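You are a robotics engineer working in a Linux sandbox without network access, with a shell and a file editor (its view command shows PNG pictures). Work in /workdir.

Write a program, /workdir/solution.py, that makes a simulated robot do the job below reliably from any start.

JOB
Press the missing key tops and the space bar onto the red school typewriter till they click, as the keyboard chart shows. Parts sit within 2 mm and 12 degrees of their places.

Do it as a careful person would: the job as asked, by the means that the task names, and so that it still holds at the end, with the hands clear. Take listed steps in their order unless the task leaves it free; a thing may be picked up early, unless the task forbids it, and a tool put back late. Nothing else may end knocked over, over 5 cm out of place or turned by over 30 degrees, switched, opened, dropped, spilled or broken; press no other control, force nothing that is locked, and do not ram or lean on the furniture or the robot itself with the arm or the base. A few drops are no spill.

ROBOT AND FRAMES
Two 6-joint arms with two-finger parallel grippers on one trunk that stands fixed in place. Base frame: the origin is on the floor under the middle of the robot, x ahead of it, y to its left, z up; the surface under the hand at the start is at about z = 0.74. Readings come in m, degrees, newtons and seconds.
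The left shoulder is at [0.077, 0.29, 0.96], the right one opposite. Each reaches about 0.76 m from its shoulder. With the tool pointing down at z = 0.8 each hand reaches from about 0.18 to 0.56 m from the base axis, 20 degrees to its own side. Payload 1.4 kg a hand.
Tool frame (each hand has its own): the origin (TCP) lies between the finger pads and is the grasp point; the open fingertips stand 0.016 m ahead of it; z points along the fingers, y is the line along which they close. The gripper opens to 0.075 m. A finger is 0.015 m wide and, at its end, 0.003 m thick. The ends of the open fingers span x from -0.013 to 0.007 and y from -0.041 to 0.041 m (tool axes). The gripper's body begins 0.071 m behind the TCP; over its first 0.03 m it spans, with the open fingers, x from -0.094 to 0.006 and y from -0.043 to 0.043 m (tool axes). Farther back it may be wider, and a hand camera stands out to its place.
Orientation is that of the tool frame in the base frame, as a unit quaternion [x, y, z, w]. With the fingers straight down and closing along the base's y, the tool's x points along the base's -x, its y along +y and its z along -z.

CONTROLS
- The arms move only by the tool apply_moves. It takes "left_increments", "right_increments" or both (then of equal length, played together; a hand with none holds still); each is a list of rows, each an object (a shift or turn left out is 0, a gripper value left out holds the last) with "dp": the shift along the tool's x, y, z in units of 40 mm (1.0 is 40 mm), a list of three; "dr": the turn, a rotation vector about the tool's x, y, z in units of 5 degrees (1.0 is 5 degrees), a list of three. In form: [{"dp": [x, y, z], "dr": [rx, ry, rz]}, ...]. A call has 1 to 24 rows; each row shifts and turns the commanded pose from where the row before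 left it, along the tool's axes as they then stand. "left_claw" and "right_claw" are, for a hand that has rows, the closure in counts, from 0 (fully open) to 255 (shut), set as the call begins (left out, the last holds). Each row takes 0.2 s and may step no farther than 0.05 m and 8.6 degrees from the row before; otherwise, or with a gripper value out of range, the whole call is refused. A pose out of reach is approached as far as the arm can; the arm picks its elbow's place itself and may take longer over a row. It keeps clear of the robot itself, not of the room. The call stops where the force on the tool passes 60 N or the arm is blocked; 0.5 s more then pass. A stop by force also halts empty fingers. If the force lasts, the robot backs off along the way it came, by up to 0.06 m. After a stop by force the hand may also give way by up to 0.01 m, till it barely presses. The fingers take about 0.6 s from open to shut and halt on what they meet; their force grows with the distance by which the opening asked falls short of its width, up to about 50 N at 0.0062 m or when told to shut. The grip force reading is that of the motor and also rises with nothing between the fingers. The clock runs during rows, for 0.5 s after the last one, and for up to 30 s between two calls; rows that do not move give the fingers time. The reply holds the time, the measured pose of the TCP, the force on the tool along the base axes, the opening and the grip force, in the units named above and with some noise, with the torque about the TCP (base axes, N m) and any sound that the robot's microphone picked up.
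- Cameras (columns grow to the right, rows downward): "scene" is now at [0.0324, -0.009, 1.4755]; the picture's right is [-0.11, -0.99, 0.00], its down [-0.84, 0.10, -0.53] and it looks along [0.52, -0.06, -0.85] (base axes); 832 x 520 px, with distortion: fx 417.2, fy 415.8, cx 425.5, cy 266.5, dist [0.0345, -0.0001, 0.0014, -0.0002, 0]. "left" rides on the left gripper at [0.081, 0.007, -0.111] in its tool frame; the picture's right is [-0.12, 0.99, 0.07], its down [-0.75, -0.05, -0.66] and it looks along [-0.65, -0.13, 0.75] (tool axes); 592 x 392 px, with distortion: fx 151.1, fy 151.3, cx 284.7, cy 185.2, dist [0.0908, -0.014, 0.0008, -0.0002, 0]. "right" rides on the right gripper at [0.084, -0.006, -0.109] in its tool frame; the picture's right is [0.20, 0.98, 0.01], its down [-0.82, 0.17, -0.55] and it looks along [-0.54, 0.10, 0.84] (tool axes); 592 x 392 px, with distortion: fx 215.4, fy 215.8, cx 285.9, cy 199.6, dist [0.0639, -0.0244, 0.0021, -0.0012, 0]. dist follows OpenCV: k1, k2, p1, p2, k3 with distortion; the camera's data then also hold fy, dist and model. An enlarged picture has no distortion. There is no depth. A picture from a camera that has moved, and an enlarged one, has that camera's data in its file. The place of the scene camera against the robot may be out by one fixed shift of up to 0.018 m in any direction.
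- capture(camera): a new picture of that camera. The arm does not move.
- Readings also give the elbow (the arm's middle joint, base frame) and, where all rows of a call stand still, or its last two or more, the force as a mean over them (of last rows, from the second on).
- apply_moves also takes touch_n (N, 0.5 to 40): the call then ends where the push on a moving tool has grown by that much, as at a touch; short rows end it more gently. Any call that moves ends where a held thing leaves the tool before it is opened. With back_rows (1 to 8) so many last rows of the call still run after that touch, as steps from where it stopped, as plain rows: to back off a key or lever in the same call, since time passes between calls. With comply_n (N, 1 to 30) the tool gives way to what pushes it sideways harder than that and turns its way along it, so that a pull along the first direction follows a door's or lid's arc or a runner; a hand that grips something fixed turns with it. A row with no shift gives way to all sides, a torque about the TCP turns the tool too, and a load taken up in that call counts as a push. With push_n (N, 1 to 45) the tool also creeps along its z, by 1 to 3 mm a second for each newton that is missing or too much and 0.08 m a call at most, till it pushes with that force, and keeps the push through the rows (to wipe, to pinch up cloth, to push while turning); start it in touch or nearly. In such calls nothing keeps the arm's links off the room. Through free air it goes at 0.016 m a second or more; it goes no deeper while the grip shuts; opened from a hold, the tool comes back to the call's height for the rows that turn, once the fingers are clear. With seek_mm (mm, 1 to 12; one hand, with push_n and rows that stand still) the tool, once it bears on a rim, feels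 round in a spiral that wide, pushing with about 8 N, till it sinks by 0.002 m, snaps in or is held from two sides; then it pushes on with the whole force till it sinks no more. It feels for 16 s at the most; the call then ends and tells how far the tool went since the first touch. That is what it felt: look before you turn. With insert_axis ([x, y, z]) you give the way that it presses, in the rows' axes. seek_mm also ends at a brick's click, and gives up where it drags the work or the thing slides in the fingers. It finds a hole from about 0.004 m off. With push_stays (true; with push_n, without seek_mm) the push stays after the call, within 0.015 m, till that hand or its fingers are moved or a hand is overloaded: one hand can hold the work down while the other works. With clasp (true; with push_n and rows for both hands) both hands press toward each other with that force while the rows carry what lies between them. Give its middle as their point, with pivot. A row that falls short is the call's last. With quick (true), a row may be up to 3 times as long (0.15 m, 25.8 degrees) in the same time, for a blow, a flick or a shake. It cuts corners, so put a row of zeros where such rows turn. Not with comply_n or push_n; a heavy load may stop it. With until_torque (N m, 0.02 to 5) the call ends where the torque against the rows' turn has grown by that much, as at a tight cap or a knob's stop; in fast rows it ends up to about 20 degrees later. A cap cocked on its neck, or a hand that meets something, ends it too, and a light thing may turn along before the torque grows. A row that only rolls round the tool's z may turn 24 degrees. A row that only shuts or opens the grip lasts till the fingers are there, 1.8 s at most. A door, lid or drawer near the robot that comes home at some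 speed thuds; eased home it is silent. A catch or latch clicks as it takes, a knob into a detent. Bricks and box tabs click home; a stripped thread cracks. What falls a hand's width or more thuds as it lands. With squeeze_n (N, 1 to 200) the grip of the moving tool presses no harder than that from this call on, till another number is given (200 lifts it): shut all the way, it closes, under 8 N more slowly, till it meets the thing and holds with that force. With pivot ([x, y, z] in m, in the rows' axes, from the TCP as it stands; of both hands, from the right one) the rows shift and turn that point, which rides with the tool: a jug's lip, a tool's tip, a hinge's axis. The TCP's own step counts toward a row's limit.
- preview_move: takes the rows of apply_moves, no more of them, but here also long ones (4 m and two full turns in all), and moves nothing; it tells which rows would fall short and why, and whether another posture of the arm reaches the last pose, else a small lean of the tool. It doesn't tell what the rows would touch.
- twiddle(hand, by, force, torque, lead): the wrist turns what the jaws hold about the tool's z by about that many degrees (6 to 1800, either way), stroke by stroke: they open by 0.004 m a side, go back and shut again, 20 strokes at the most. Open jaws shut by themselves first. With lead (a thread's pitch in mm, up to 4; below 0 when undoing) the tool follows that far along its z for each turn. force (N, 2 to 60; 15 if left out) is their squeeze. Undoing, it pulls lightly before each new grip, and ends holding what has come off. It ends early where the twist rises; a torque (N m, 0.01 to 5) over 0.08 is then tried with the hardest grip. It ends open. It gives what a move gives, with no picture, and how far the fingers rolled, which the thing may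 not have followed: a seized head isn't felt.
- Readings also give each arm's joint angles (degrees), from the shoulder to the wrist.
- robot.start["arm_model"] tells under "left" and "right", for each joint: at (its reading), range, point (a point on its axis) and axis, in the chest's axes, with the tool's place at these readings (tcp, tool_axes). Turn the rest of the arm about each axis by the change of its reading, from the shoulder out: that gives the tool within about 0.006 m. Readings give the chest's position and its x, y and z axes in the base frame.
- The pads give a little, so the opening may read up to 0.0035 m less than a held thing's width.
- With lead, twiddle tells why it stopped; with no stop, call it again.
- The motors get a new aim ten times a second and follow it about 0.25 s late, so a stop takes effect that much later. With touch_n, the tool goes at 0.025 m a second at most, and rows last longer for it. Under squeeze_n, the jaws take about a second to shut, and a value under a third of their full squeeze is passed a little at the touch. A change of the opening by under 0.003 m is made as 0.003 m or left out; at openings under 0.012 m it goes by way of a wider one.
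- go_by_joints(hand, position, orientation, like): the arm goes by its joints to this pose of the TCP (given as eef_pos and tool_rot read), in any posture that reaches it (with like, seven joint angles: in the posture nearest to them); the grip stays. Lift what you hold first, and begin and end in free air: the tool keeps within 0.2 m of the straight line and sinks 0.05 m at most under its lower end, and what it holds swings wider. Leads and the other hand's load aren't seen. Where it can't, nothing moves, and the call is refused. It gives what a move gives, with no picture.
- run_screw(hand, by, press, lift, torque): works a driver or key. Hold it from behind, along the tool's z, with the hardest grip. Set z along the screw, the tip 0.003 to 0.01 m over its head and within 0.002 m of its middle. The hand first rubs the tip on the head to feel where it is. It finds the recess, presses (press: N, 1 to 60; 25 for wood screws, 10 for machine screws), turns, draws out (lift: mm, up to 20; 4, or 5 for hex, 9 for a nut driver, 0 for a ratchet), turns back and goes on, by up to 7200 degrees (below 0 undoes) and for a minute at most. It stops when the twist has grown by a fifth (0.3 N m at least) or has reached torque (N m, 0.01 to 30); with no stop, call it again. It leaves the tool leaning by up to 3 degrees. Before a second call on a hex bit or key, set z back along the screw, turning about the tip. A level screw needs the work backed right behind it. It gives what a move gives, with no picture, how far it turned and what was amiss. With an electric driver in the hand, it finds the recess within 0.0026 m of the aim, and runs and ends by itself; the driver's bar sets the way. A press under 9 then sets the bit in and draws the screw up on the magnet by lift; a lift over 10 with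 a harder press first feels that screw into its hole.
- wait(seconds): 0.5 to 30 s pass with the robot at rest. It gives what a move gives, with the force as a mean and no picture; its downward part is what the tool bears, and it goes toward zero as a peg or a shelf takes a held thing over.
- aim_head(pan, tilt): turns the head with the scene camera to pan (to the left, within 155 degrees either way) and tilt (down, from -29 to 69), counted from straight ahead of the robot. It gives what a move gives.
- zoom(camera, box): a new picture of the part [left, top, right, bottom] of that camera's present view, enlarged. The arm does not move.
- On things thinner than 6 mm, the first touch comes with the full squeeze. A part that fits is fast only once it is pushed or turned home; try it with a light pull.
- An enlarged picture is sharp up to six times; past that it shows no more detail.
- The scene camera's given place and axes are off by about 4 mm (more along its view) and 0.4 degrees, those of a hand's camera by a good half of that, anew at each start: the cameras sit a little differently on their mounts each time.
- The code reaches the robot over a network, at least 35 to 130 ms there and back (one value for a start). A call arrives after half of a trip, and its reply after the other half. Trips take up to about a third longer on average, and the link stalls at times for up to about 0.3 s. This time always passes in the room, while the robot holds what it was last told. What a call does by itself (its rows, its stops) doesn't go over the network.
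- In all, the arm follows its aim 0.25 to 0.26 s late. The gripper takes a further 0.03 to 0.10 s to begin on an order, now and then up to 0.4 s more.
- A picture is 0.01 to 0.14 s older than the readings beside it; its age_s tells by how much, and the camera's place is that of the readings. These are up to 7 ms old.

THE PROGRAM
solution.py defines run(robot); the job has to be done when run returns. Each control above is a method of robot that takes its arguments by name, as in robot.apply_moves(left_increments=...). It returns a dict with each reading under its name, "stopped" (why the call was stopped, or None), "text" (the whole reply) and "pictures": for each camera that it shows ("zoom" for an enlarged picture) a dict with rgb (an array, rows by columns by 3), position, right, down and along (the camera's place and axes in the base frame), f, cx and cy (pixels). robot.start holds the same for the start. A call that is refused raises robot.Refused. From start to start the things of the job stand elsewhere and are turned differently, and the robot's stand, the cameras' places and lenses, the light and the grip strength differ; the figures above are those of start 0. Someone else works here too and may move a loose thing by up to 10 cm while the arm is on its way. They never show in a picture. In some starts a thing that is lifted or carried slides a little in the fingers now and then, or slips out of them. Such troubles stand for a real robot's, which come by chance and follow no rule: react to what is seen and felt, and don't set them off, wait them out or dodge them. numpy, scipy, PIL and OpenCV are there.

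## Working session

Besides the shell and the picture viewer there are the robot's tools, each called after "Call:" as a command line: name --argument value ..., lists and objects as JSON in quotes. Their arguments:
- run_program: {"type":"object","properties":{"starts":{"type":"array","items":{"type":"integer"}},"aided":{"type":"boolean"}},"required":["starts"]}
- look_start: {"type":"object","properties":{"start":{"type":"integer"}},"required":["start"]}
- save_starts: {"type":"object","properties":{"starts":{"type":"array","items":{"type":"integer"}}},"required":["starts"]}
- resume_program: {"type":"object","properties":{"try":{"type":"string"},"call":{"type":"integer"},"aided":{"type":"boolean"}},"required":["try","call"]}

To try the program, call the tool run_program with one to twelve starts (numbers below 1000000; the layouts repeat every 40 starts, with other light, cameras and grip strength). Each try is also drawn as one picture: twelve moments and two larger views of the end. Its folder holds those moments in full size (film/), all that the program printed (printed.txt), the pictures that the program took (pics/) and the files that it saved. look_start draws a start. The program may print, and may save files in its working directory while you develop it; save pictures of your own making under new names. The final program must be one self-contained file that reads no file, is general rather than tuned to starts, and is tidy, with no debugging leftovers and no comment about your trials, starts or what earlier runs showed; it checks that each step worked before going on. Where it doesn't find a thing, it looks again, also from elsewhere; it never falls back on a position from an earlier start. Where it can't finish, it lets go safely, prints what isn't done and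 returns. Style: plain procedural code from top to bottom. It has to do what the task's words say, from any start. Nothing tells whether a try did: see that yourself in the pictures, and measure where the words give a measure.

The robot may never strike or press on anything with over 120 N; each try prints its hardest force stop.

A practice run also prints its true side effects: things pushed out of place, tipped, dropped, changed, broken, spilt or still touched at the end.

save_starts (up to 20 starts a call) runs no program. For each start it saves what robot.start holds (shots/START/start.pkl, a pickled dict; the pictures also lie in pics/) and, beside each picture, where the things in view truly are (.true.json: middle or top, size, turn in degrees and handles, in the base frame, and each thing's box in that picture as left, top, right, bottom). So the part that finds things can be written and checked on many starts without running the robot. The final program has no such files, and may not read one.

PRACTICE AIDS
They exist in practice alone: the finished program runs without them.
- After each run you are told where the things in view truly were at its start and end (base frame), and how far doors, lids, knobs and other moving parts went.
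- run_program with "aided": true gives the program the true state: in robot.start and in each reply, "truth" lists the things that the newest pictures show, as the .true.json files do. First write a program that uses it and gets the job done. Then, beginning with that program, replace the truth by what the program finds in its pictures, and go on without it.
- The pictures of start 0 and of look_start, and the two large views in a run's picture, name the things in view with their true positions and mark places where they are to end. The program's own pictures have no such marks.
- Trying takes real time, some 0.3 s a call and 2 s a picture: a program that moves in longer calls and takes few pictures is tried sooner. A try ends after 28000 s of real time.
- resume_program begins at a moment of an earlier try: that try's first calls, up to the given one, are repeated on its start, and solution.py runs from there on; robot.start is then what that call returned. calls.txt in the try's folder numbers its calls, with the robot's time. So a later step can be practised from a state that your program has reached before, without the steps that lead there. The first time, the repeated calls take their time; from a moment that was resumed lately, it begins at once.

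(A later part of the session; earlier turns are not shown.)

View /workdir/tmp/a.png

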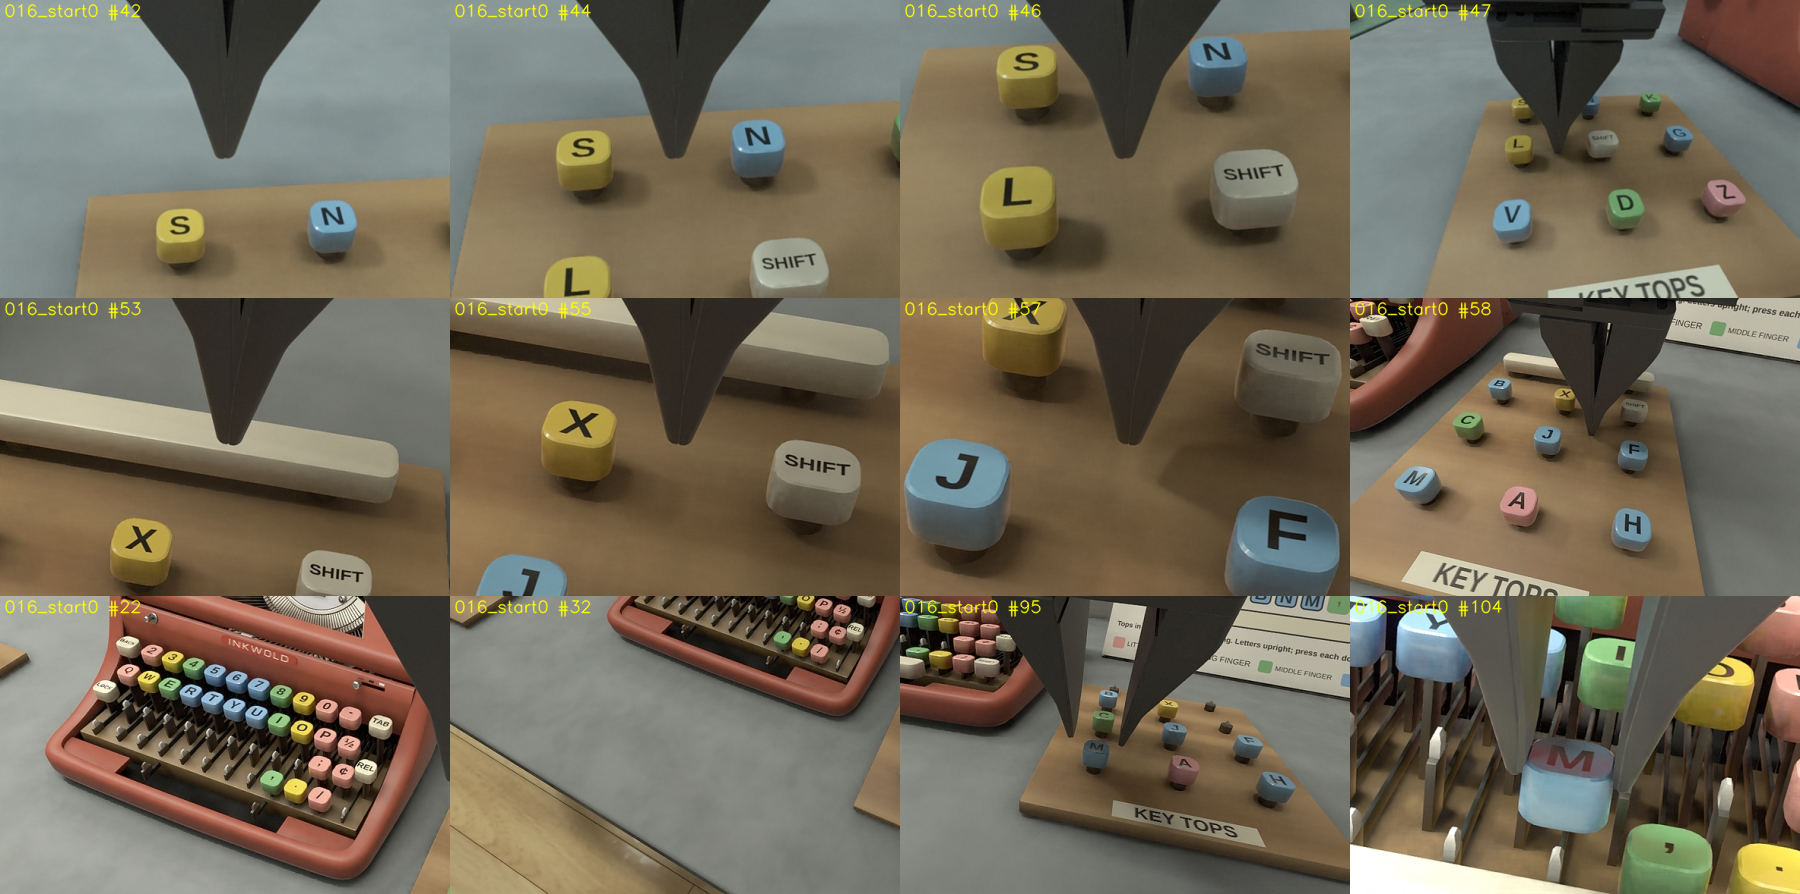

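```bash
cd /workdir && ls && ls dev runs && wc -l dev/p?.py && cat dev/build.py && cat dev/p0.py && cat dev/p1.py
```

```text
__pycache__
dev
mos.py
pics
runs
shots
show.py
solution.py
start0
tmp
dev:
__pycache__
ba.py
ba2.py
barack.py
build.py
core.py
dish.py
exp.py
fing.py
glyphs.txt
init_model.py
kfit.py
kin.py
m0.pkl
m1.pkl
m2.pkl
meas.py
mkmodel.py
model.pkl
outl.py
p0.py
p1.py
p2.py
p3.py
p4.py
p5.py
p9.py
r1.pkl
reach.py
stems.py
t1.py
vis.py

runs:
002_start1
005_start0
006_start0
007_start0
008_start0
009_start0
010_start0
011_start0
012_start0
013_start0
014_start0
014_start5
014_start6
015_start0
016_start0
016_start5
  119 dev/p0.py
  172 dev/p1.py
  105 dev/p2.py
  185 dev/p3.py
   38 dev/p4.py
   90 dev/p5.py
   43 dev/p9.py
  752 total
import sys,glob,re
s=''.join(open(f).read() for f in sorted(glob.glob('/workdir/dev/p[0-9].py')))
s=s.replace('@GLYPHS\n',open('/workdir/dev/glyphs.txt').read()).rstrip('\n')+'\n'
open('/workdir/dev/core.py','w').write(s)
if 'clean' in sys.argv: s=re.sub(r'\n{4,}','\n\n\n',''.join(l for l in s.splitlines(True) if not l.rstrip().endswith('#D')))
open('/workdir/solution.py','w').write(s)
compile(s,'solution.py','exec')
"""Fit the missing key tops and the space bar to the school typewriter.

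The hand cameras locate the keyboard and the racks by their lettering, and every approach is
corrected from those pictures. Lengths are in millimetres, angles in degrees, poses are 4 x 4.
A thing's own frame has x to the right, y to its back and z up. A part's frame lies in its top face.
"""
from functools import lru_cache
from itertools import product
from types import SimpleNamespace

import cv2
import numpy as np
from numpy.linalg import inv, norm
from scipy.optimize import linear_sum_assignment
from scipy.spatial.transform import Rotation
import pickle, time  #D
np.set_printoptions(suppress=True, linewidth=200, precision=2)  #D

HANDS = {"left": 1, "right": -1}

# Outlines of the lettering, in tenths of a millimetre from the middle of a key.
@GLYPHS
GLYPHS["fingertips"] = "-25,0 25,0 32,8 48,100 -48,100 -32,8"
GLYPH_FIELDS = {"SHIFT": (7.0, 2.8), "fingertips": (8.0, 5.0)}

# Rows of the keyboard: legends, x of the first key, pitch, y, z.
FITTED_ROWS = [
    (list("234567890"), -77.8, 18.5, -48.75, 66.4),
    (list("QWERTYUIOP") + ["half"], -87.1, 18.39, -67.8, 57.45),
    ([";", "cent"], 83.1, 18.0, -86.3, 48.45),
    ([",", "/"], 55.5, 36.7, -105.3, 39.45),
]
MISSING_ROWS = [
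    (["space bar"], 7.2, 0.0, -126.3, 37.0),
    (["SHIFT"], 111.25, 0.0, -106.5, 39.45),
    (list("MNBVCXZ"), 36.85, -18.5, -105.3, 39.45),
    (["SHIFT"], -94.7, 0.0, -106.0, 39.45),
    (list("LKJHGFDSA"), 64.85, -18.13, -87.15, 48.45),
]
KEY_SIZE = (14.3, 13.0, 10.0)
PART_SIZES = {"SHIFT": (16.6, 14.0, 10.0), "space bar": (124.6, 15.0, 11.0)}

# Boxes round the typewriter: left, right, front, back, top.
TYPEWRITER_BOXES = [
    (-125, 140, -150, -75, 50),
    (-130, 145, -75, -35, 70),
    (-130, 145, -35, 55, 110),
    (-165, 175, 55, 148, 150),
    (-182, -140, 15, 55, 150),
]

# The racks: pegs, label, and the board's half width, front, top, bottom and back without and with the bar.
PEGS = [(47.3 * column, 41.4 * row, 0.0) for row in (1, 0, -1) for column in (-1, 0, 1)]
BAR_PEGS = (0.0, 82.9, 1.0)
LABEL = list(zip("KEYTOPS", (-20.41, -13.72, -7.48, 0.93, 7.48, 14.5, 20.85)))
LABEL_Y, LABEL_Z, LABEL_SIZE = -68.9, -15.1, 0.88
BOARD_SIDE, BOARD_FRONT, BOARD_TOP, BOARD_BOTTOM = 78.3, -77.0, -15.4, -25.3
BOARD_BACKS = (70.1, 99.7)

# The corner of the fingertips that faces the camera, in the tool frame.
FINGERTIP = (6.5, 0.0, 16.0)
# Points on the gripper's body, wrist and camera that have to stay off the typewriter.
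HAND_POINTS = np.array(list(product((6, -45, -90), (-65, -30, 0, 30, 65), (-68,)))
                       + list(product((-10, -80), (-35, 35), (-130, -190)))
                       + list(product((65, 100), (-20, 20), (-95, -125))), float)


class Setback(Exception):
    """A step did not work out."""


# ---------------------------------------------------------------- geometry

def shift(x=0.0, y=0.0, z=0.0):
    pose = np.eye(4)
    pose[:3, 3] = x, y, z
    return pose


def turn(x=0.0, y=0.0, z=0.0):
    pose = np.eye(4)
    pose[:3, :3] = cv2.Rodrigues(np.radians([x, y, z]))[0]
    return pose


def scaled(factor):
    return np.diag([factor, factor, factor, 1.0])


def rigid(pose):
    return pose @ scaled(1 / norm(pose[:3, 0]))


def turn_of(pose):
    return Rotation.from_matrix(pose[:3, :3]).as_rotvec(degrees=True)


def yaw_of(pose):
    return np.degrees(np.arctan2(-pose[0, 1], pose[1, 1]))


def attitude(heading, lean):
    """The tool with its fingers down, leaning so that they point toward the heading."""
    return turn(z=heading) @ turn(y=180 - lean)


def apply(matrix, points):
    return np.asarray(points, float) @ matrix[:3, :3].T + matrix[:3, 3]


def project(matrix, points):
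    rays = apply(matrix, points)
    return rays[..., :2] / np.maximum(rays[..., 2:], 1e-3)


def unit(vector):
    return vector / norm(vector)


# ---------------------------------------------------------------- measuring in pictures

def make_view(picture, eye):
    """Prepare a picture taken from the camera pose eye. White glare does not show in its colour layer."""
    rgb = picture["rgb"].astype(np.float32)
    red, green, blue = cv2.split(rgb)
    lens = np.array([[picture["f"], 0, picture["cx"]], [0, picture["f"], picture["cy"]], [0, 0, 1]])
    colour = cv2.max(cv2.max(red, green), blue) - 0.9 * cv2.min(cv2.min(red, green), blue)
    return SimpleNamespace(eye=eye[:3, 3], matrix=lens @ inv(eye)[:3], focal=picture["f"], rgb=rgb,
                           grey=green, colour=colour, warmth=(red - blue) / (red + blue + 10))


def inside(view, pixels):
    rows, columns = view.grey.shape
    return ((pixels > 0) & (pixels < [columns - 1, rows - 1])).all(axis=-1)


def rectify(layer, matrix, columns, rows, step):
    """Resample the plane z = 0 of a frame, so many steps to either side of its origin."""
    grid = np.array([[step, 0, -columns * step], [0, step, -rows * step], [0, 0, 1]])
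    return cv2.warpPerspective(layer, matrix[:, [0, 1, 3]] @ grid, (2 * columns + 1, 2 * rows + 1),
                               flags=cv2.INTER_LINEAR | cv2.WARP_INVERSE_MAP, borderMode=cv2.BORDER_REPLICATE)


@lru_cache(maxsize=None)
def template(letters, field, step, size=1.0):
    """Draw letters, given as (glyph, x), dark on a light field."""
    fine = 7
    shape = 2 * np.round(np.array(field) / step).astype(int) + 1
    sheet = np.full(shape[::-1] * fine, 255, np.uint8)
    for glyph, x in letters:
        rings = [np.array([corner.split(",") for corner in ring.split()], float) for ring in GLYPHS[glyph].split("|")]
        rings = [(ring * size / 10 + [x, 0]) * fine / step + (shape * fine - 1) / 2 for ring in rings]
        cv2.fillPoly(sheet, [np.round(ring).astype(np.int32) for ring in rings], 0)
    sheet = cv2.resize(sheet.astype(np.float32), None, fx=1 / fine, fy=1 / fine, interpolation=cv2.INTER_AREA)
    return cv2.GaussianBlur(sheet, (0, 0), 0.6)


def match_glyph(view, pose, glyph, radius):
    """Seek a glyph near its expected pose. Returns the correlation and its offset in its own plane."""
    step = 0.5 if radius > 5 else 0.25
    field = GLYPH_FIELDS.get(glyph, (4.6, 4.6))
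    matrix, spare = view.matrix @ pose, int(radius / step)
    best = 0.0, np.zeros(3)
    if matrix[2, 3] < 20:
        return best
    around = project(matrix, np.dstack([*np.mgrid[-4:5, -4:5][::-1] * step, np.zeros((9, 9))]))
    blur = np.exp(-((around - around[4, 4]) ** 2).sum(axis=2) / 1.3)
    wanted = cv2.filter2D(template(((glyph, 0),), field, step), -1, blur / blur.sum(), borderType=cv2.BORDER_REPLICATE)
    for layer in (view.grey, view.colour):
        patch = rectify(layer, matrix, wanted.shape[1] // 2 + spare, wanted.shape[0] // 2 + spare, step)
        scores = cv2.matchTemplate(patch - patch.mean(), wanted, cv2.TM_CCOEFF_NORMED)
        _, score, _, (x, y) = cv2.minMaxLoc(scores)
        if score > best[0] + 0.03 and 0 < x < 2 * spare and 0 < y < 2 * spare:
            fractions = [(a - c) / min(2 * (a - 2 * b + c), -1e-9)
                         for a, b, c in (scores[y, x - 1:x + 2], scores[y - 1:y + 2, x])]
            offset = np.append((np.array([x, y]) + fractions - spare) * step, 0)
            corners = offset + [(u * field[0], v * field[1], 0) for u, v in product((-1, 1), repeat=2)]
            if inside(view, project(matrix, corners)).all():
                best = score, offset
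    return best


def glyph_clues(view, pose, marks, radius):
    """A clue is a point of a model, the pixel where it shows, and the directions in which that counts."""
    clues = []
    for glyph, place in marks:
        score, offset = match_glyph(view, pose @ place, glyph, radius)
        if score > 0.72:
            clues.append((place[:3, 3], project(view.matrix @ pose @ place, offset), np.eye(2)))
    return clues


def outline_clues(view, pose, corners, layer, contrast, radius, spacing):
    """Clues along the silhouette of a convex body, which is brighter in the layer than what is round it."""
    matrix = view.matrix @ pose
    pixels = project(matrix, corners)
    hull = cv2.convexHull(pixels.astype(np.float32), returnPoints=False).ravel()
    smooth = cv2.GaussianBlur(layer, (0, 0), 1.2)
    clues = []
    for a, b in zip(hull, np.roll(hull, -1)):
        count = int(round(norm(corners[b] - corners[a]) / spacing))
        if count == 0 or min(apply(matrix, corners[[a, b]])[:, 2]) < 5:
            continue
        along = unit(pixels[b] - pixels[a])
        outward = np.array([along[1], -along[0]])
        for share in (np.arange(count) + 0.5) / count:
            point = corners[a] + share * (corners[b] - corners[a])
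            span = int(min(radius * view.focal / apply(matrix, point)[2], 60)) + 3
            line = project(matrix, point) + np.outer(np.arange(-span, span + 1), outward)
            line = line[inside(view, line)]
            if len(line) < span + 4:
                continue
            band = (line + np.outer([-2, 0, 2], along)[:, None]).astype(np.float32)
            profile = cv2.remap(smooth, band, None, cv2.INTER_LINEAR, borderMode=cv2.BORDER_REPLICATE).mean(axis=0)
            fall = profile[:-4] - profile[4:]
            k = int(fall.argmax())
            if fall[k] > contrast and 0 < k < len(fall) - 1:
                fraction = (fall[k - 1] - fall[k + 1]) / min(2 * (fall[k - 1] - 2 * fall[k] + fall[k + 1]), -1e-9)
                clues.append((point, line[k + 2] + fraction * outward, 0.5 * np.outer(outward, outward)))
    return clues


def fit_pose(view, pose, clues, centre, tolerances, leeway=(30, 30, 30, 6, 6, 6)):
    """Fit a pose to clues, of which some are false.

    Returns the pose, which clues agree with it, and how uncertain the model's point centre remains.
    """
    if not clues:
        return pose, np.zeros(0, bool), np.inf
    points, pixels, senses = (np.array(column) for column in zip(*clues))
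    prior = np.diag((0.3 / np.array(leeway)) ** 2)
    total = np.zeros(6)
    for tolerance in np.repeat(tolerances, 3):
        matrix = view.matrix @ pose
        shown = project(matrix, points)
        errors = (senses @ (shown - pixels)[..., None])[..., 0]
        slopes = senses @ (matrix[:2, :3] - shown[..., None] * matrix[2, :3]) / apply(matrix, points)[:, 2:, None]
        slopes = np.concatenate([slopes, np.radians(np.cross((points - centre)[:, None], slopes))], axis=2)
        weights = 1 / (1 + (norm(errors, axis=1) / tolerance) ** 2) ** 2
        normal = np.einsum("n,nij,nik->jk", weights, slopes, slopes) + prior * tolerance ** 2
        change = -np.linalg.solve(normal, np.einsum("n,nij,ni->j", weights, slopes, errors)
                                  + prior @ total * tolerance ** 2)
        total += change
        pose = pose @ shift(*(centre + change[:3])) @ turn(*change[3:]) @ shift(*-centre)
    return pose, weights > 0.25, 0.15 * np.sqrt(np.trace(inv(normal)[:3, :3]))


def board_corners(back):
    return np.array(list(product((-BOARD_SIDE, BOARD_SIDE), (BOARD_FRONT, back), (BOARD_TOP, BOARD_BOTTOM))))


def locate(view, pose, marks, centre, radii, back=None, back_hidden=False):
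    """Refine the pose of the keyboard, or of a rack whose board ends at back. None if it isn't there."""
    for radius in radii:
        clues = glyph_clues(view, pose, marks, radius)
        glyphs = len(clues)
        if back:
            edges = outline_clues(view, pose, board_corners(back), view.warmth, 0.1, radius, 7)
            clues += [clue for clue in edges if clue[0][1] < 60 or not back_hidden]
        pose, agree, doubt = fit_pose(view, pose, clues, centre, np.geomspace(1.5 * radius, max(0.7, radius / 8), 4))
    locate.info = (int(agree[:glyphs].sum()), glyphs, int(agree[glyphs:].sum()), len(agree) - glyphs, round(float(doubt), 2))  #D
    enough = agree[:glyphs].sum() + agree[glyphs:].sum() / 5 >= 7
    return pose if enough and agree.mean() > 0.55 and doubt < 1.5 and pose[2, 2] > 0.95 * norm(pose[:3, 2]) else None


def spot(view, plane, letters, field, size, step, extent):
    """Search a level plane for lettering that is turned any way. Returns (score, pose), best first."""
    wanted = template(letters, field, step, size)
    count = int(extent / step)
    grey = cv2.GaussianBlur(view.grey, (0, 0), 0.4 * step * view.focal / norm(plane[:3, 3] - view.eye))
    found = []
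    for yaw in np.arange(0, 180, min(10, 125 * step / field[0])):
        patch = rectify(grey, view.matrix @ plane @ turn(z=yaw), count, count, step)
        patch[::2, ::2] += 4
        for sign in (1, -1):
            scores = cv2.matchTemplate(patch, wanted[::sign, ::sign], cv2.TM_CCOEFF_NORMED)
            _, score, _, corner = cv2.minMaxLoc(scores)
            x, y = (np.array(corner) + np.array(wanted.shape[::-1]) // 2 - count) * step
            found.append((score, plane @ turn(z=yaw) @ shift(x, y) @ turn(z=90 - 90 * sign)))
    return sorted(found, key=lambda item: -item[0])


def keyboard_marks():
    return [(glyph, shift(x + pitch * i, y, z))
            for legends, x, pitch, y, z in FITTED_ROWS for i, glyph in enumerate(legends)]


def label_marks():
    return [(glyph, shift(x, LABEL_Y, LABEL_Z) @ scaled(LABEL_SIZE)) for glyph, x in LABEL]
```

```bash
cd /workdir && cat dev/p2.py && cat dev/p3.py
```

```text
# ---------------------------------------------------------------- moving the arms

def tool_pose(job, hand):
    pose = shift(*1000 * np.array(job.now[hand + "_eef_pos"]))
    pose[:3, :3] = Rotation.from_quat(job.now[hand + "_tool_rot"]).as_matrix()
    return pose


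def opening(job, hand):
    return 1000 * job.now[hand + "_width"]


def reach_margin(hand, pose):
    """Roughly how many millimetres a tool pose lies inside what the arm can do."""
    side = HANDS[hand]
    across, fingers = pose[:3, 0], pose[:3, 2]
    wrist = pose[:3, 3] - 166 * fingers - 45 * across - [60, 300 * side, 960]
    outward = unit(wrist * [1, 1, 0])
    normal = np.array([-outward[1], outward[0], 0])
    link = unit(fingers - normal * (fingers @ normal))
    radius, height = (wrist - 74 * link) @ outward - 20, (wrist - 74 * link)[2]
    upper, lower, span = 264.0, 252.3, np.hypot(radius, height)
    bend = np.arccos(np.clip((span ** 2 - upper ** 2 - lower ** 2) / (2 * upper * lower), -1, 1))
    shoulder = np.arctan2(radius, height) - np.arctan2(lower * np.sin(bend), upper + lower * np.cos(bend))
    pitch = np.degrees(np.arctan2(link @ outward, link[2]) % (2 * np.pi) - shoulder - bend) - 13.8
    level = np.cross(normal, link)
    roll = np.degrees(np.arctan2(np.cross(level, across) @ fingers, level @ across))
    body = apply(pose, HAND_POINTS)
    off_trunk = np.max([body[:, 0] - 160, abs(body[:, 1]) - 420, body[:, 2] - 880], axis=0).min()
    return min(upper + lower - span, span - 170, 2 * (88 - abs(pitch)), 2 * (118 - abs(roll)), 2 * off_trunk)


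def clearance(job, hand, pose, points=HAND_POINTS):
    """How far points of the hand stay from the typewriter."""
    if job.keyboard is None:
        return np.inf
    x, y, z = apply(inv(frame_of(job, job.keyboard, hand)) @ pose, points).T
    return min(np.max([left - x, x - right, front - y, y - back, z - top], axis=0).min()
               for left, right, front, back, top in TYPEWRITER_BOXES)


def play(job, hand, rows, width=None, **options):
    if width is not None:
        options[hand + "_claw"] = int(np.clip(round(255 * (1 - width / 75)), 0, 255))
    for first in range(0, len(rows), 24):
        job.now = job.robot.apply_moves(**{hand + "_increments": rows[first:first + 24]}, **options)
        job.sounds.append(str(job.now.get("heard") or ""))
        extra = {k: v for k, v in job.now.items() if not k.startswith(("left_", "right_", "chest", "head", "stopped in")) and k not in ("text", "pictures", "truth", "clock") and v is not None and "joints allow" not in k}  #D
        extra and note(job, "  !", str(extra).replace("the commanded pose is now the measured one", "").replace("it sank and bears again, or is held from two sides", "sank")[:300])  #D
        if job.now["stopped"]:
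            break


def follow(job, hand, poses, width=None, **options):
    rows = []
    for before, after in zip([tool_pose(job, hand)] + poses, poses):
        step = inv(before) @ after
        rows.append({"dp": (step[:3, 3] / 40).tolist(), "dr": (turn_of(step) / 5).tolist()})
    play(job, hand, rows, width, **options)


def line(start, goal, stride):
    way, twist = goal[:3, 3] - start[:3, 3], turn_of(inv(start) @ goal)
    count = int(max(norm(way) / stride, norm(twist) / 8)) + 1
    return [shift(*way * i / count) @ start @ turn(*twist * i / count) for i in range(1, count + 1)]


def move(job, hand, goal, stride=10, width=None, **options):
    follow(job, hand, line(tool_pose(job, hand), goal, stride), width, **options)


def travel(job, hand, goal, width=None):
    """Go through the air, as high as the typewriter requires, turning the hand by way of straight ahead."""
    start = tool_pose(job, hand)
    ends = [np.array([*pose[:3, 3], yaw_of(pose), np.degrees(np.arctan2(-pose[2, 0], -pose[2, 2]))])
            for pose in (start, goal)]
    way = ends[1] - ends[0]
    count = int(max(norm(way[:3]) / 38, norm(way[3:]) / 7)) + 1
    slants = [turn_of(inv(attitude(*end[3:])) @ pose) for end, pose in zip(ends, (start, goal))]
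    points = np.vstack([HAND_POINTS, [(0, 0, 28), (-35, 0, -12)]])
    for height in range(800, 1020, 15):
        across = []
        for share in np.linspace(0, 1, count + 1):
            x, y, z, heading, lean = ends[0] + share * way
            slant = turn(*(1 - share) * slants[0] + share * slants[1])
            across.append(shift(x, y, max(z, height)) @ attitude(heading, lean) @ slant)
        if all(clearance(job, hand, pose, points) > 15 for pose in across[1:-1]):
            break
    follow(job, hand, line(start, across[0], 30) + across[1:] + line(across[-1], goal, 30), width)
    if job.now["stopped"]:
        raise Setback("the hand met something on its way")


def park(job, hand):
    goal = shift(280, 430 * HANDS[hand], 990) @ attitude(25 * HANDS[hand], 12)
    if norm(goal[:3, 3] - tool_pose(job, hand)[:3, 3]) > 40:
        travel(job, hand, goal)


def make_room(job, hand):
    for other in HANDS:
        if other != hand:
            park(job, other)


# ---------------------------------------------------------------- finding the things

def note(job, *words):  #D
    job.log.write("%6.1f %s\n" % (job.now["clock"], " ".join(str(np.round(w, 2)) if isinstance(w, (float, np.ndarray)) else str(w) for w in words))); job.log.flush()  #D
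def snap(job, hand, point, sharpness):
    """An enlarged picture of a point, with so many pixels to the millimetre there."""
    lens = job.robot.start["pictures"][hand]
    eye = tool_pose(job, hand) @ job.mounts[hand]
    x, y, depth = apply(inv(eye), point)
    depth = max(depth, 40)
    whole = np.array(lens["rgb"].shape[1::-1])
    half = whole / 2 / np.clip(sharpness * depth / lens["f"], 1.1, 6)
    middle = np.clip(np.array([x, y]) / depth * lens["f"] + [lens["cx"], lens["cy"]], half, whole - half)
    box = np.round([*(middle - half), *(middle + half)]).astype(int).tolist()
    reply = job.robot.zoom(camera=hand, box=box)
    job.sounds.append(str(reply.get("heard") or ""))
    job.shots += 1; job.truth = reply.get("truth"); pickle.dump(dict(n=job.shots, hand=hand, eye=eye, tool=tool_pose(job, hand), size=job.size, truth=job.truth), job.dump); job.dump.flush()  #D
    reply.get("heard") and note(job, "  ! heard", reply["heard"])  #D
    return make_view(reply["pictures"]["zoom"], eye)


def frame_of(job, thing, hand):
    """The pose of a thing, scaled to its size. Each arm reads its own pose a little off, so each has its own."""
    return thing.seen.get(hand, thing.level) @ scaled(job.size)


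def remember(thing, hand, pose):
    pose = rigid(pose)
    if hand in thing.seen and norm(pose[:3, 3] - thing.seen[hand][:3, 3]) > 25:
        thing.seen.clear()
    thing.seen[hand] = pose
    thing.level = shift(*apply(pose, thing.middle)) @ turn(z=yaw_of(pose)) @ shift(*-thing.middle)


def parts_on(job, thing):
    return [part for part in job.parts if part.on is thing]


def locate_thing(job, view, thing, pose, centre, radii):
    parts = parts_on(job, thing)
    marks = thing.marks + [(part.name, part.place) for part in parts if part.name in GLYPHS]
    hidden = thing.unread or any(part.name == "space bar" for part in parts)
    return locate(view, pose, marks, centre, radii, thing.back, hidden)


def look(job, hand, thing, centre=None, radii=(25, 8, 2.5)):
    """Measure a thing's pose anew, most exactly at the point centre of it. Returns the view, or None."""
    centre = thing.middle if centre is None else centre
    pose = frame_of(job, thing, hand)
    view = snap(job, hand, apply(pose, 0.6 * centre + 0.4 * thing.middle), thing.sharpness)
    pose = locate_thing(job, view, thing, pose, centre, radii)
    if pose is None and radii[0] < 25:
        pose = locate_thing(job, view, thing, frame_of(job, thing, hand), centre, (25, 8, 2.5))
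    pickle.dump(dict(n=job.shots, prior=frame_of(job, thing, hand), pose=pose, centre=centre, back=thing.back, parts=[(p.name, p.place) for p in parts_on(job, thing)]), job.dump)  #D
    job.info = ("#%d" % job.shots, locate.info, None if pose is None else (apply(inv(frame_of(job, thing, hand)) @ pose, centre) - centre).round(1).tolist())  #D
    if pose is None:
        note(job, "  LOST", *job.info)  #D
        return None
    remember(thing, hand, pose)
    return view


def new_keyboard():
    """Words are the pieces of lettering to search for: letters, their middle, half the field, letter size."""
    words = [(tuple(zip(legends[i - 1:i + 2], (-pitch, 0, pitch))), (x + pitch * i, y, z), (23, 4.5), 1.0)
             for (legends, x, pitch, y, z), i in zip(FITTED_ROWS, (6, 3))]
    return SimpleNamespace(marks=keyboard_marks(), words=words, middle=np.array([5.0, -65.0, 57.0]), height=800,
                           back=None, unread=False, sharpness=3.0, seen={}, level=None)


def new_rack():
    words = [(tuple(LABEL), (0, LABEL_Y, LABEL_Z), (31, 4.5), LABEL_SIZE)]
    return SimpleNamespace(marks=label_marks(), words=words, middle=np.array([0.0, -10.0, -8.0]), height=750,
                           back=BOARD_BACKS[0], unread=True, sharpness=2.1, seen={}, level=None)


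def recognise(job, hand, view, aim, thing):
    """Search a view round the point aim for a thing, and confirm it by a closer look."""
    for letters, middle, field, size in thing.words:
        found = spot(view, shift(aim[0], aim[1], thing.height) @ scaled(job.size), letters, field, size, 1.0, 150)
        note(job, "spot #%d" % job.shots, letters[0][0], [round(f[0], 2) for f in found[:4]], found[0][1][:2, 3], yaw_of(found[0][1]))  #D
        for score, pose in found[:2]:
            if score > 0.55:
                guess = SimpleNamespace(**{**vars(thing), "seen": {}, "unread": True})
                remember(guess, hand, pose @ shift(*-np.array(middle)))
                if look(job, hand, guess, np.array(middle), (12, 6, 2.5)) is not None:
                    note(job, "found", *job.info, guess.level[:3, 3], yaw_of(guess.level))  #D
                    thing.seen, thing.level = guess.seen, guess.level
                    return True
    return False


def part_corners(part):
    """Points on the hull of a part, whose corners and top edges are rounded."""
    length, depth, height = part.size
    angles = np.radians([0, 30, 60, 90])
    return np.array([(u * (length / 2 - 5 + radius * np.cos(angle)), v * (depth / 2 - 5 + radius * np.sin(angle)), z)
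                     for radius, z in ((5, 0.4 - height), (5, -0.8), (4, 0.2))
                     for u, v, angle in product((-1, 1), (-1, 1), angles)])


def read_rack(job, hand, rack):
    """Read which part sits on which peg, and which way round."""
    view = look(job, hand, rack)
    if view is None:
        return
    pose = frame_of(job, rack, hand)
    keys = [part for part in job.parts if part.name in GLYPHS and (part.on is None or part.on is rack)]
    keys.sort(key=lambda part: HANDS[hand] * part.seat[0, 3])
    scores = np.array([[[match_glyph(view, pose @ shift(*peg) @ turn(z=yaw), part.name, 4)[0] - yaw / 3000 - i / 1e4
                         for yaw in (0, 180)] for peg in PEGS] for i, part in enumerate(keys)])
    for i, k in zip(*linear_sum_assignment(-scores.max(axis=2))):
        if scores[i, k].max() > 0.7:
            keys[i].on, keys[i].place = rack, shift(*PEGS[k]) @ turn(z=180 * scores[i, k].argmax())
        note(job, "  peg", k, keys[i].name, scores[i, k], np.sort(scores[:, k].max(axis=1))[-3:])  #D
    blue = view.rgb[..., 2].copy()
    bar, board = (np.median(rectify(blue, view.matrix @ pose @ shift(*point), 50, 3, 1))
                  for point in (BAR_PEGS, (0, 62, BOARD_TOP)))
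    edges = outline_clues(view, pose, board_corners(BOARD_BACKS[1]), view.warmth, 0.1, 1.5, 4)
    note(job, "  bar", bar, board, sum(78 < clue[0][1] for clue in edges))  #D
    if sum(78 < clue[0][1] for clue in edges) >= 4:
        rack.back = BOARD_BACKS[1]
        job.parts[0].on, job.parts[0].place = rack, shift(*BAR_PEGS)
    rack.unread = False


def survey(job):
    """Look over the table from above, from more and more places, till the keyboard and both racks are found."""
    outlooks = [(340, 260, -10, 10), (420, 150, -25, 12), (300, 400, 25, 10), (520, 80, -25, 20), (200, 470, 60, 0)]
    for (x, y, heading, lean), hand in product(outlooks, HANDS):
        side = HANDS[hand]
        make_room(job, hand)
        travel(job, hand, shift(x, side * y, 985) @ attitude(side * heading, lean), width=0)
        for ahead, aside in ((20, 30), (170, 50), (170, -200), (310, -170), (20, -190), (-80, 30)):
            aim = apply(shift(x, side * y, 770) @ turn(z=side * heading), (ahead, side * aside, 0))
            wants_rack = len(job.racks) < 2 and all(norm(rack.level[:3, 3] - aim) > 300 for rack in job.racks)
            wants_keyboard = job.keyboard is None and (abs(aim[1]) < 200 or x != outlooks[0][0])
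            if not (wants_rack or wants_keyboard):
                continue
            view = snap(job, hand, aim, 1.7)
            keyboard, rack = new_keyboard(), new_rack()
            if wants_keyboard and recognise(job, hand, view, aim, keyboard):
                job.keyboard = keyboard
            if wants_rack and recognise(job, hand, view, aim, rack):
                job.racks.append(rack)
                read_rack(job, hand, rack)
            if job.keyboard and len(job.racks) == 2:
                return


def calibrate(job, hand):
    """Learn where the fingertips are as the camera sees things: sight them, then touch a rack's board with them."""
    rack = max(job.racks, key=lambda rack: HANDS[hand] * rack.level[1, 3])
    lane = np.array([-23.6 * HANDS[hand], 15.0, BOARD_TOP])
    tips = attitude(90, 15) @ shift(*-np.array(FINGERTIP))
    sight = shift(*FINGERTIP) @ turn(y=90) @ turn(z=-90)
    make_room(job, hand)
    sightings = []
    for height in (75, 40, 12):
        approach(job, hand, rack, shift(*lane), tips, height, width=0)
        pose = tool_pose(job, hand) @ sight
        sightings.append(match_glyph(snap(job, hand, pose[:3, 3], 8), pose, "fingertips", 10))
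        note(job, "sight #%d" % job.shots, *sightings[-1])  #D
    offsets = [offset for score, offset in sightings if score > 0.7]
    if not offsets:
        raise Setback("the fingertips were not seen")
    job.mounts[hand] = shift(*-sight[:3, :3] @ np.median(offsets, axis=0)) @ job.mounts[hand]
    ray = apply(inv(job.mounts[hand]), FINGERTIP)
    move(job, hand, shift(z=-28) @ tool_pose(job, hand), 2, touch_n=3)
    for _ in range(4):
        if look(job, hand, rack, lane) is None:
            raise Setback("the rack was lost from sight")
        camera = inv(frame_of(job, rack, hand)) @ tool_pose(job, hand) @ job.mounts[hand]
        ratio = (camera[2, 3] - BOARD_TOP) / (camera[2, 3] - apply(camera, ray)[2])
        note(job, "touch", "%.4f" % ratio, "size %.4f" % (job.size / ratio), job.now[hand + "_force"], job.now[hand + "_eef_pos"], *job.info)  #D
        move(job, hand, shift(z=-1.5) @ tool_pose(job, hand))
    if job.calibrated:
        job.mounts[hand] = job.mounts[hand] @ shift(*ray * (1 - ratio))
    else:
        job.size /= ratio
    job.calibrated.append(hand)
    move(job, hand, shift(z=60) @ tool_pose(job, hand), 20)
    look(job, hand, rack)
```

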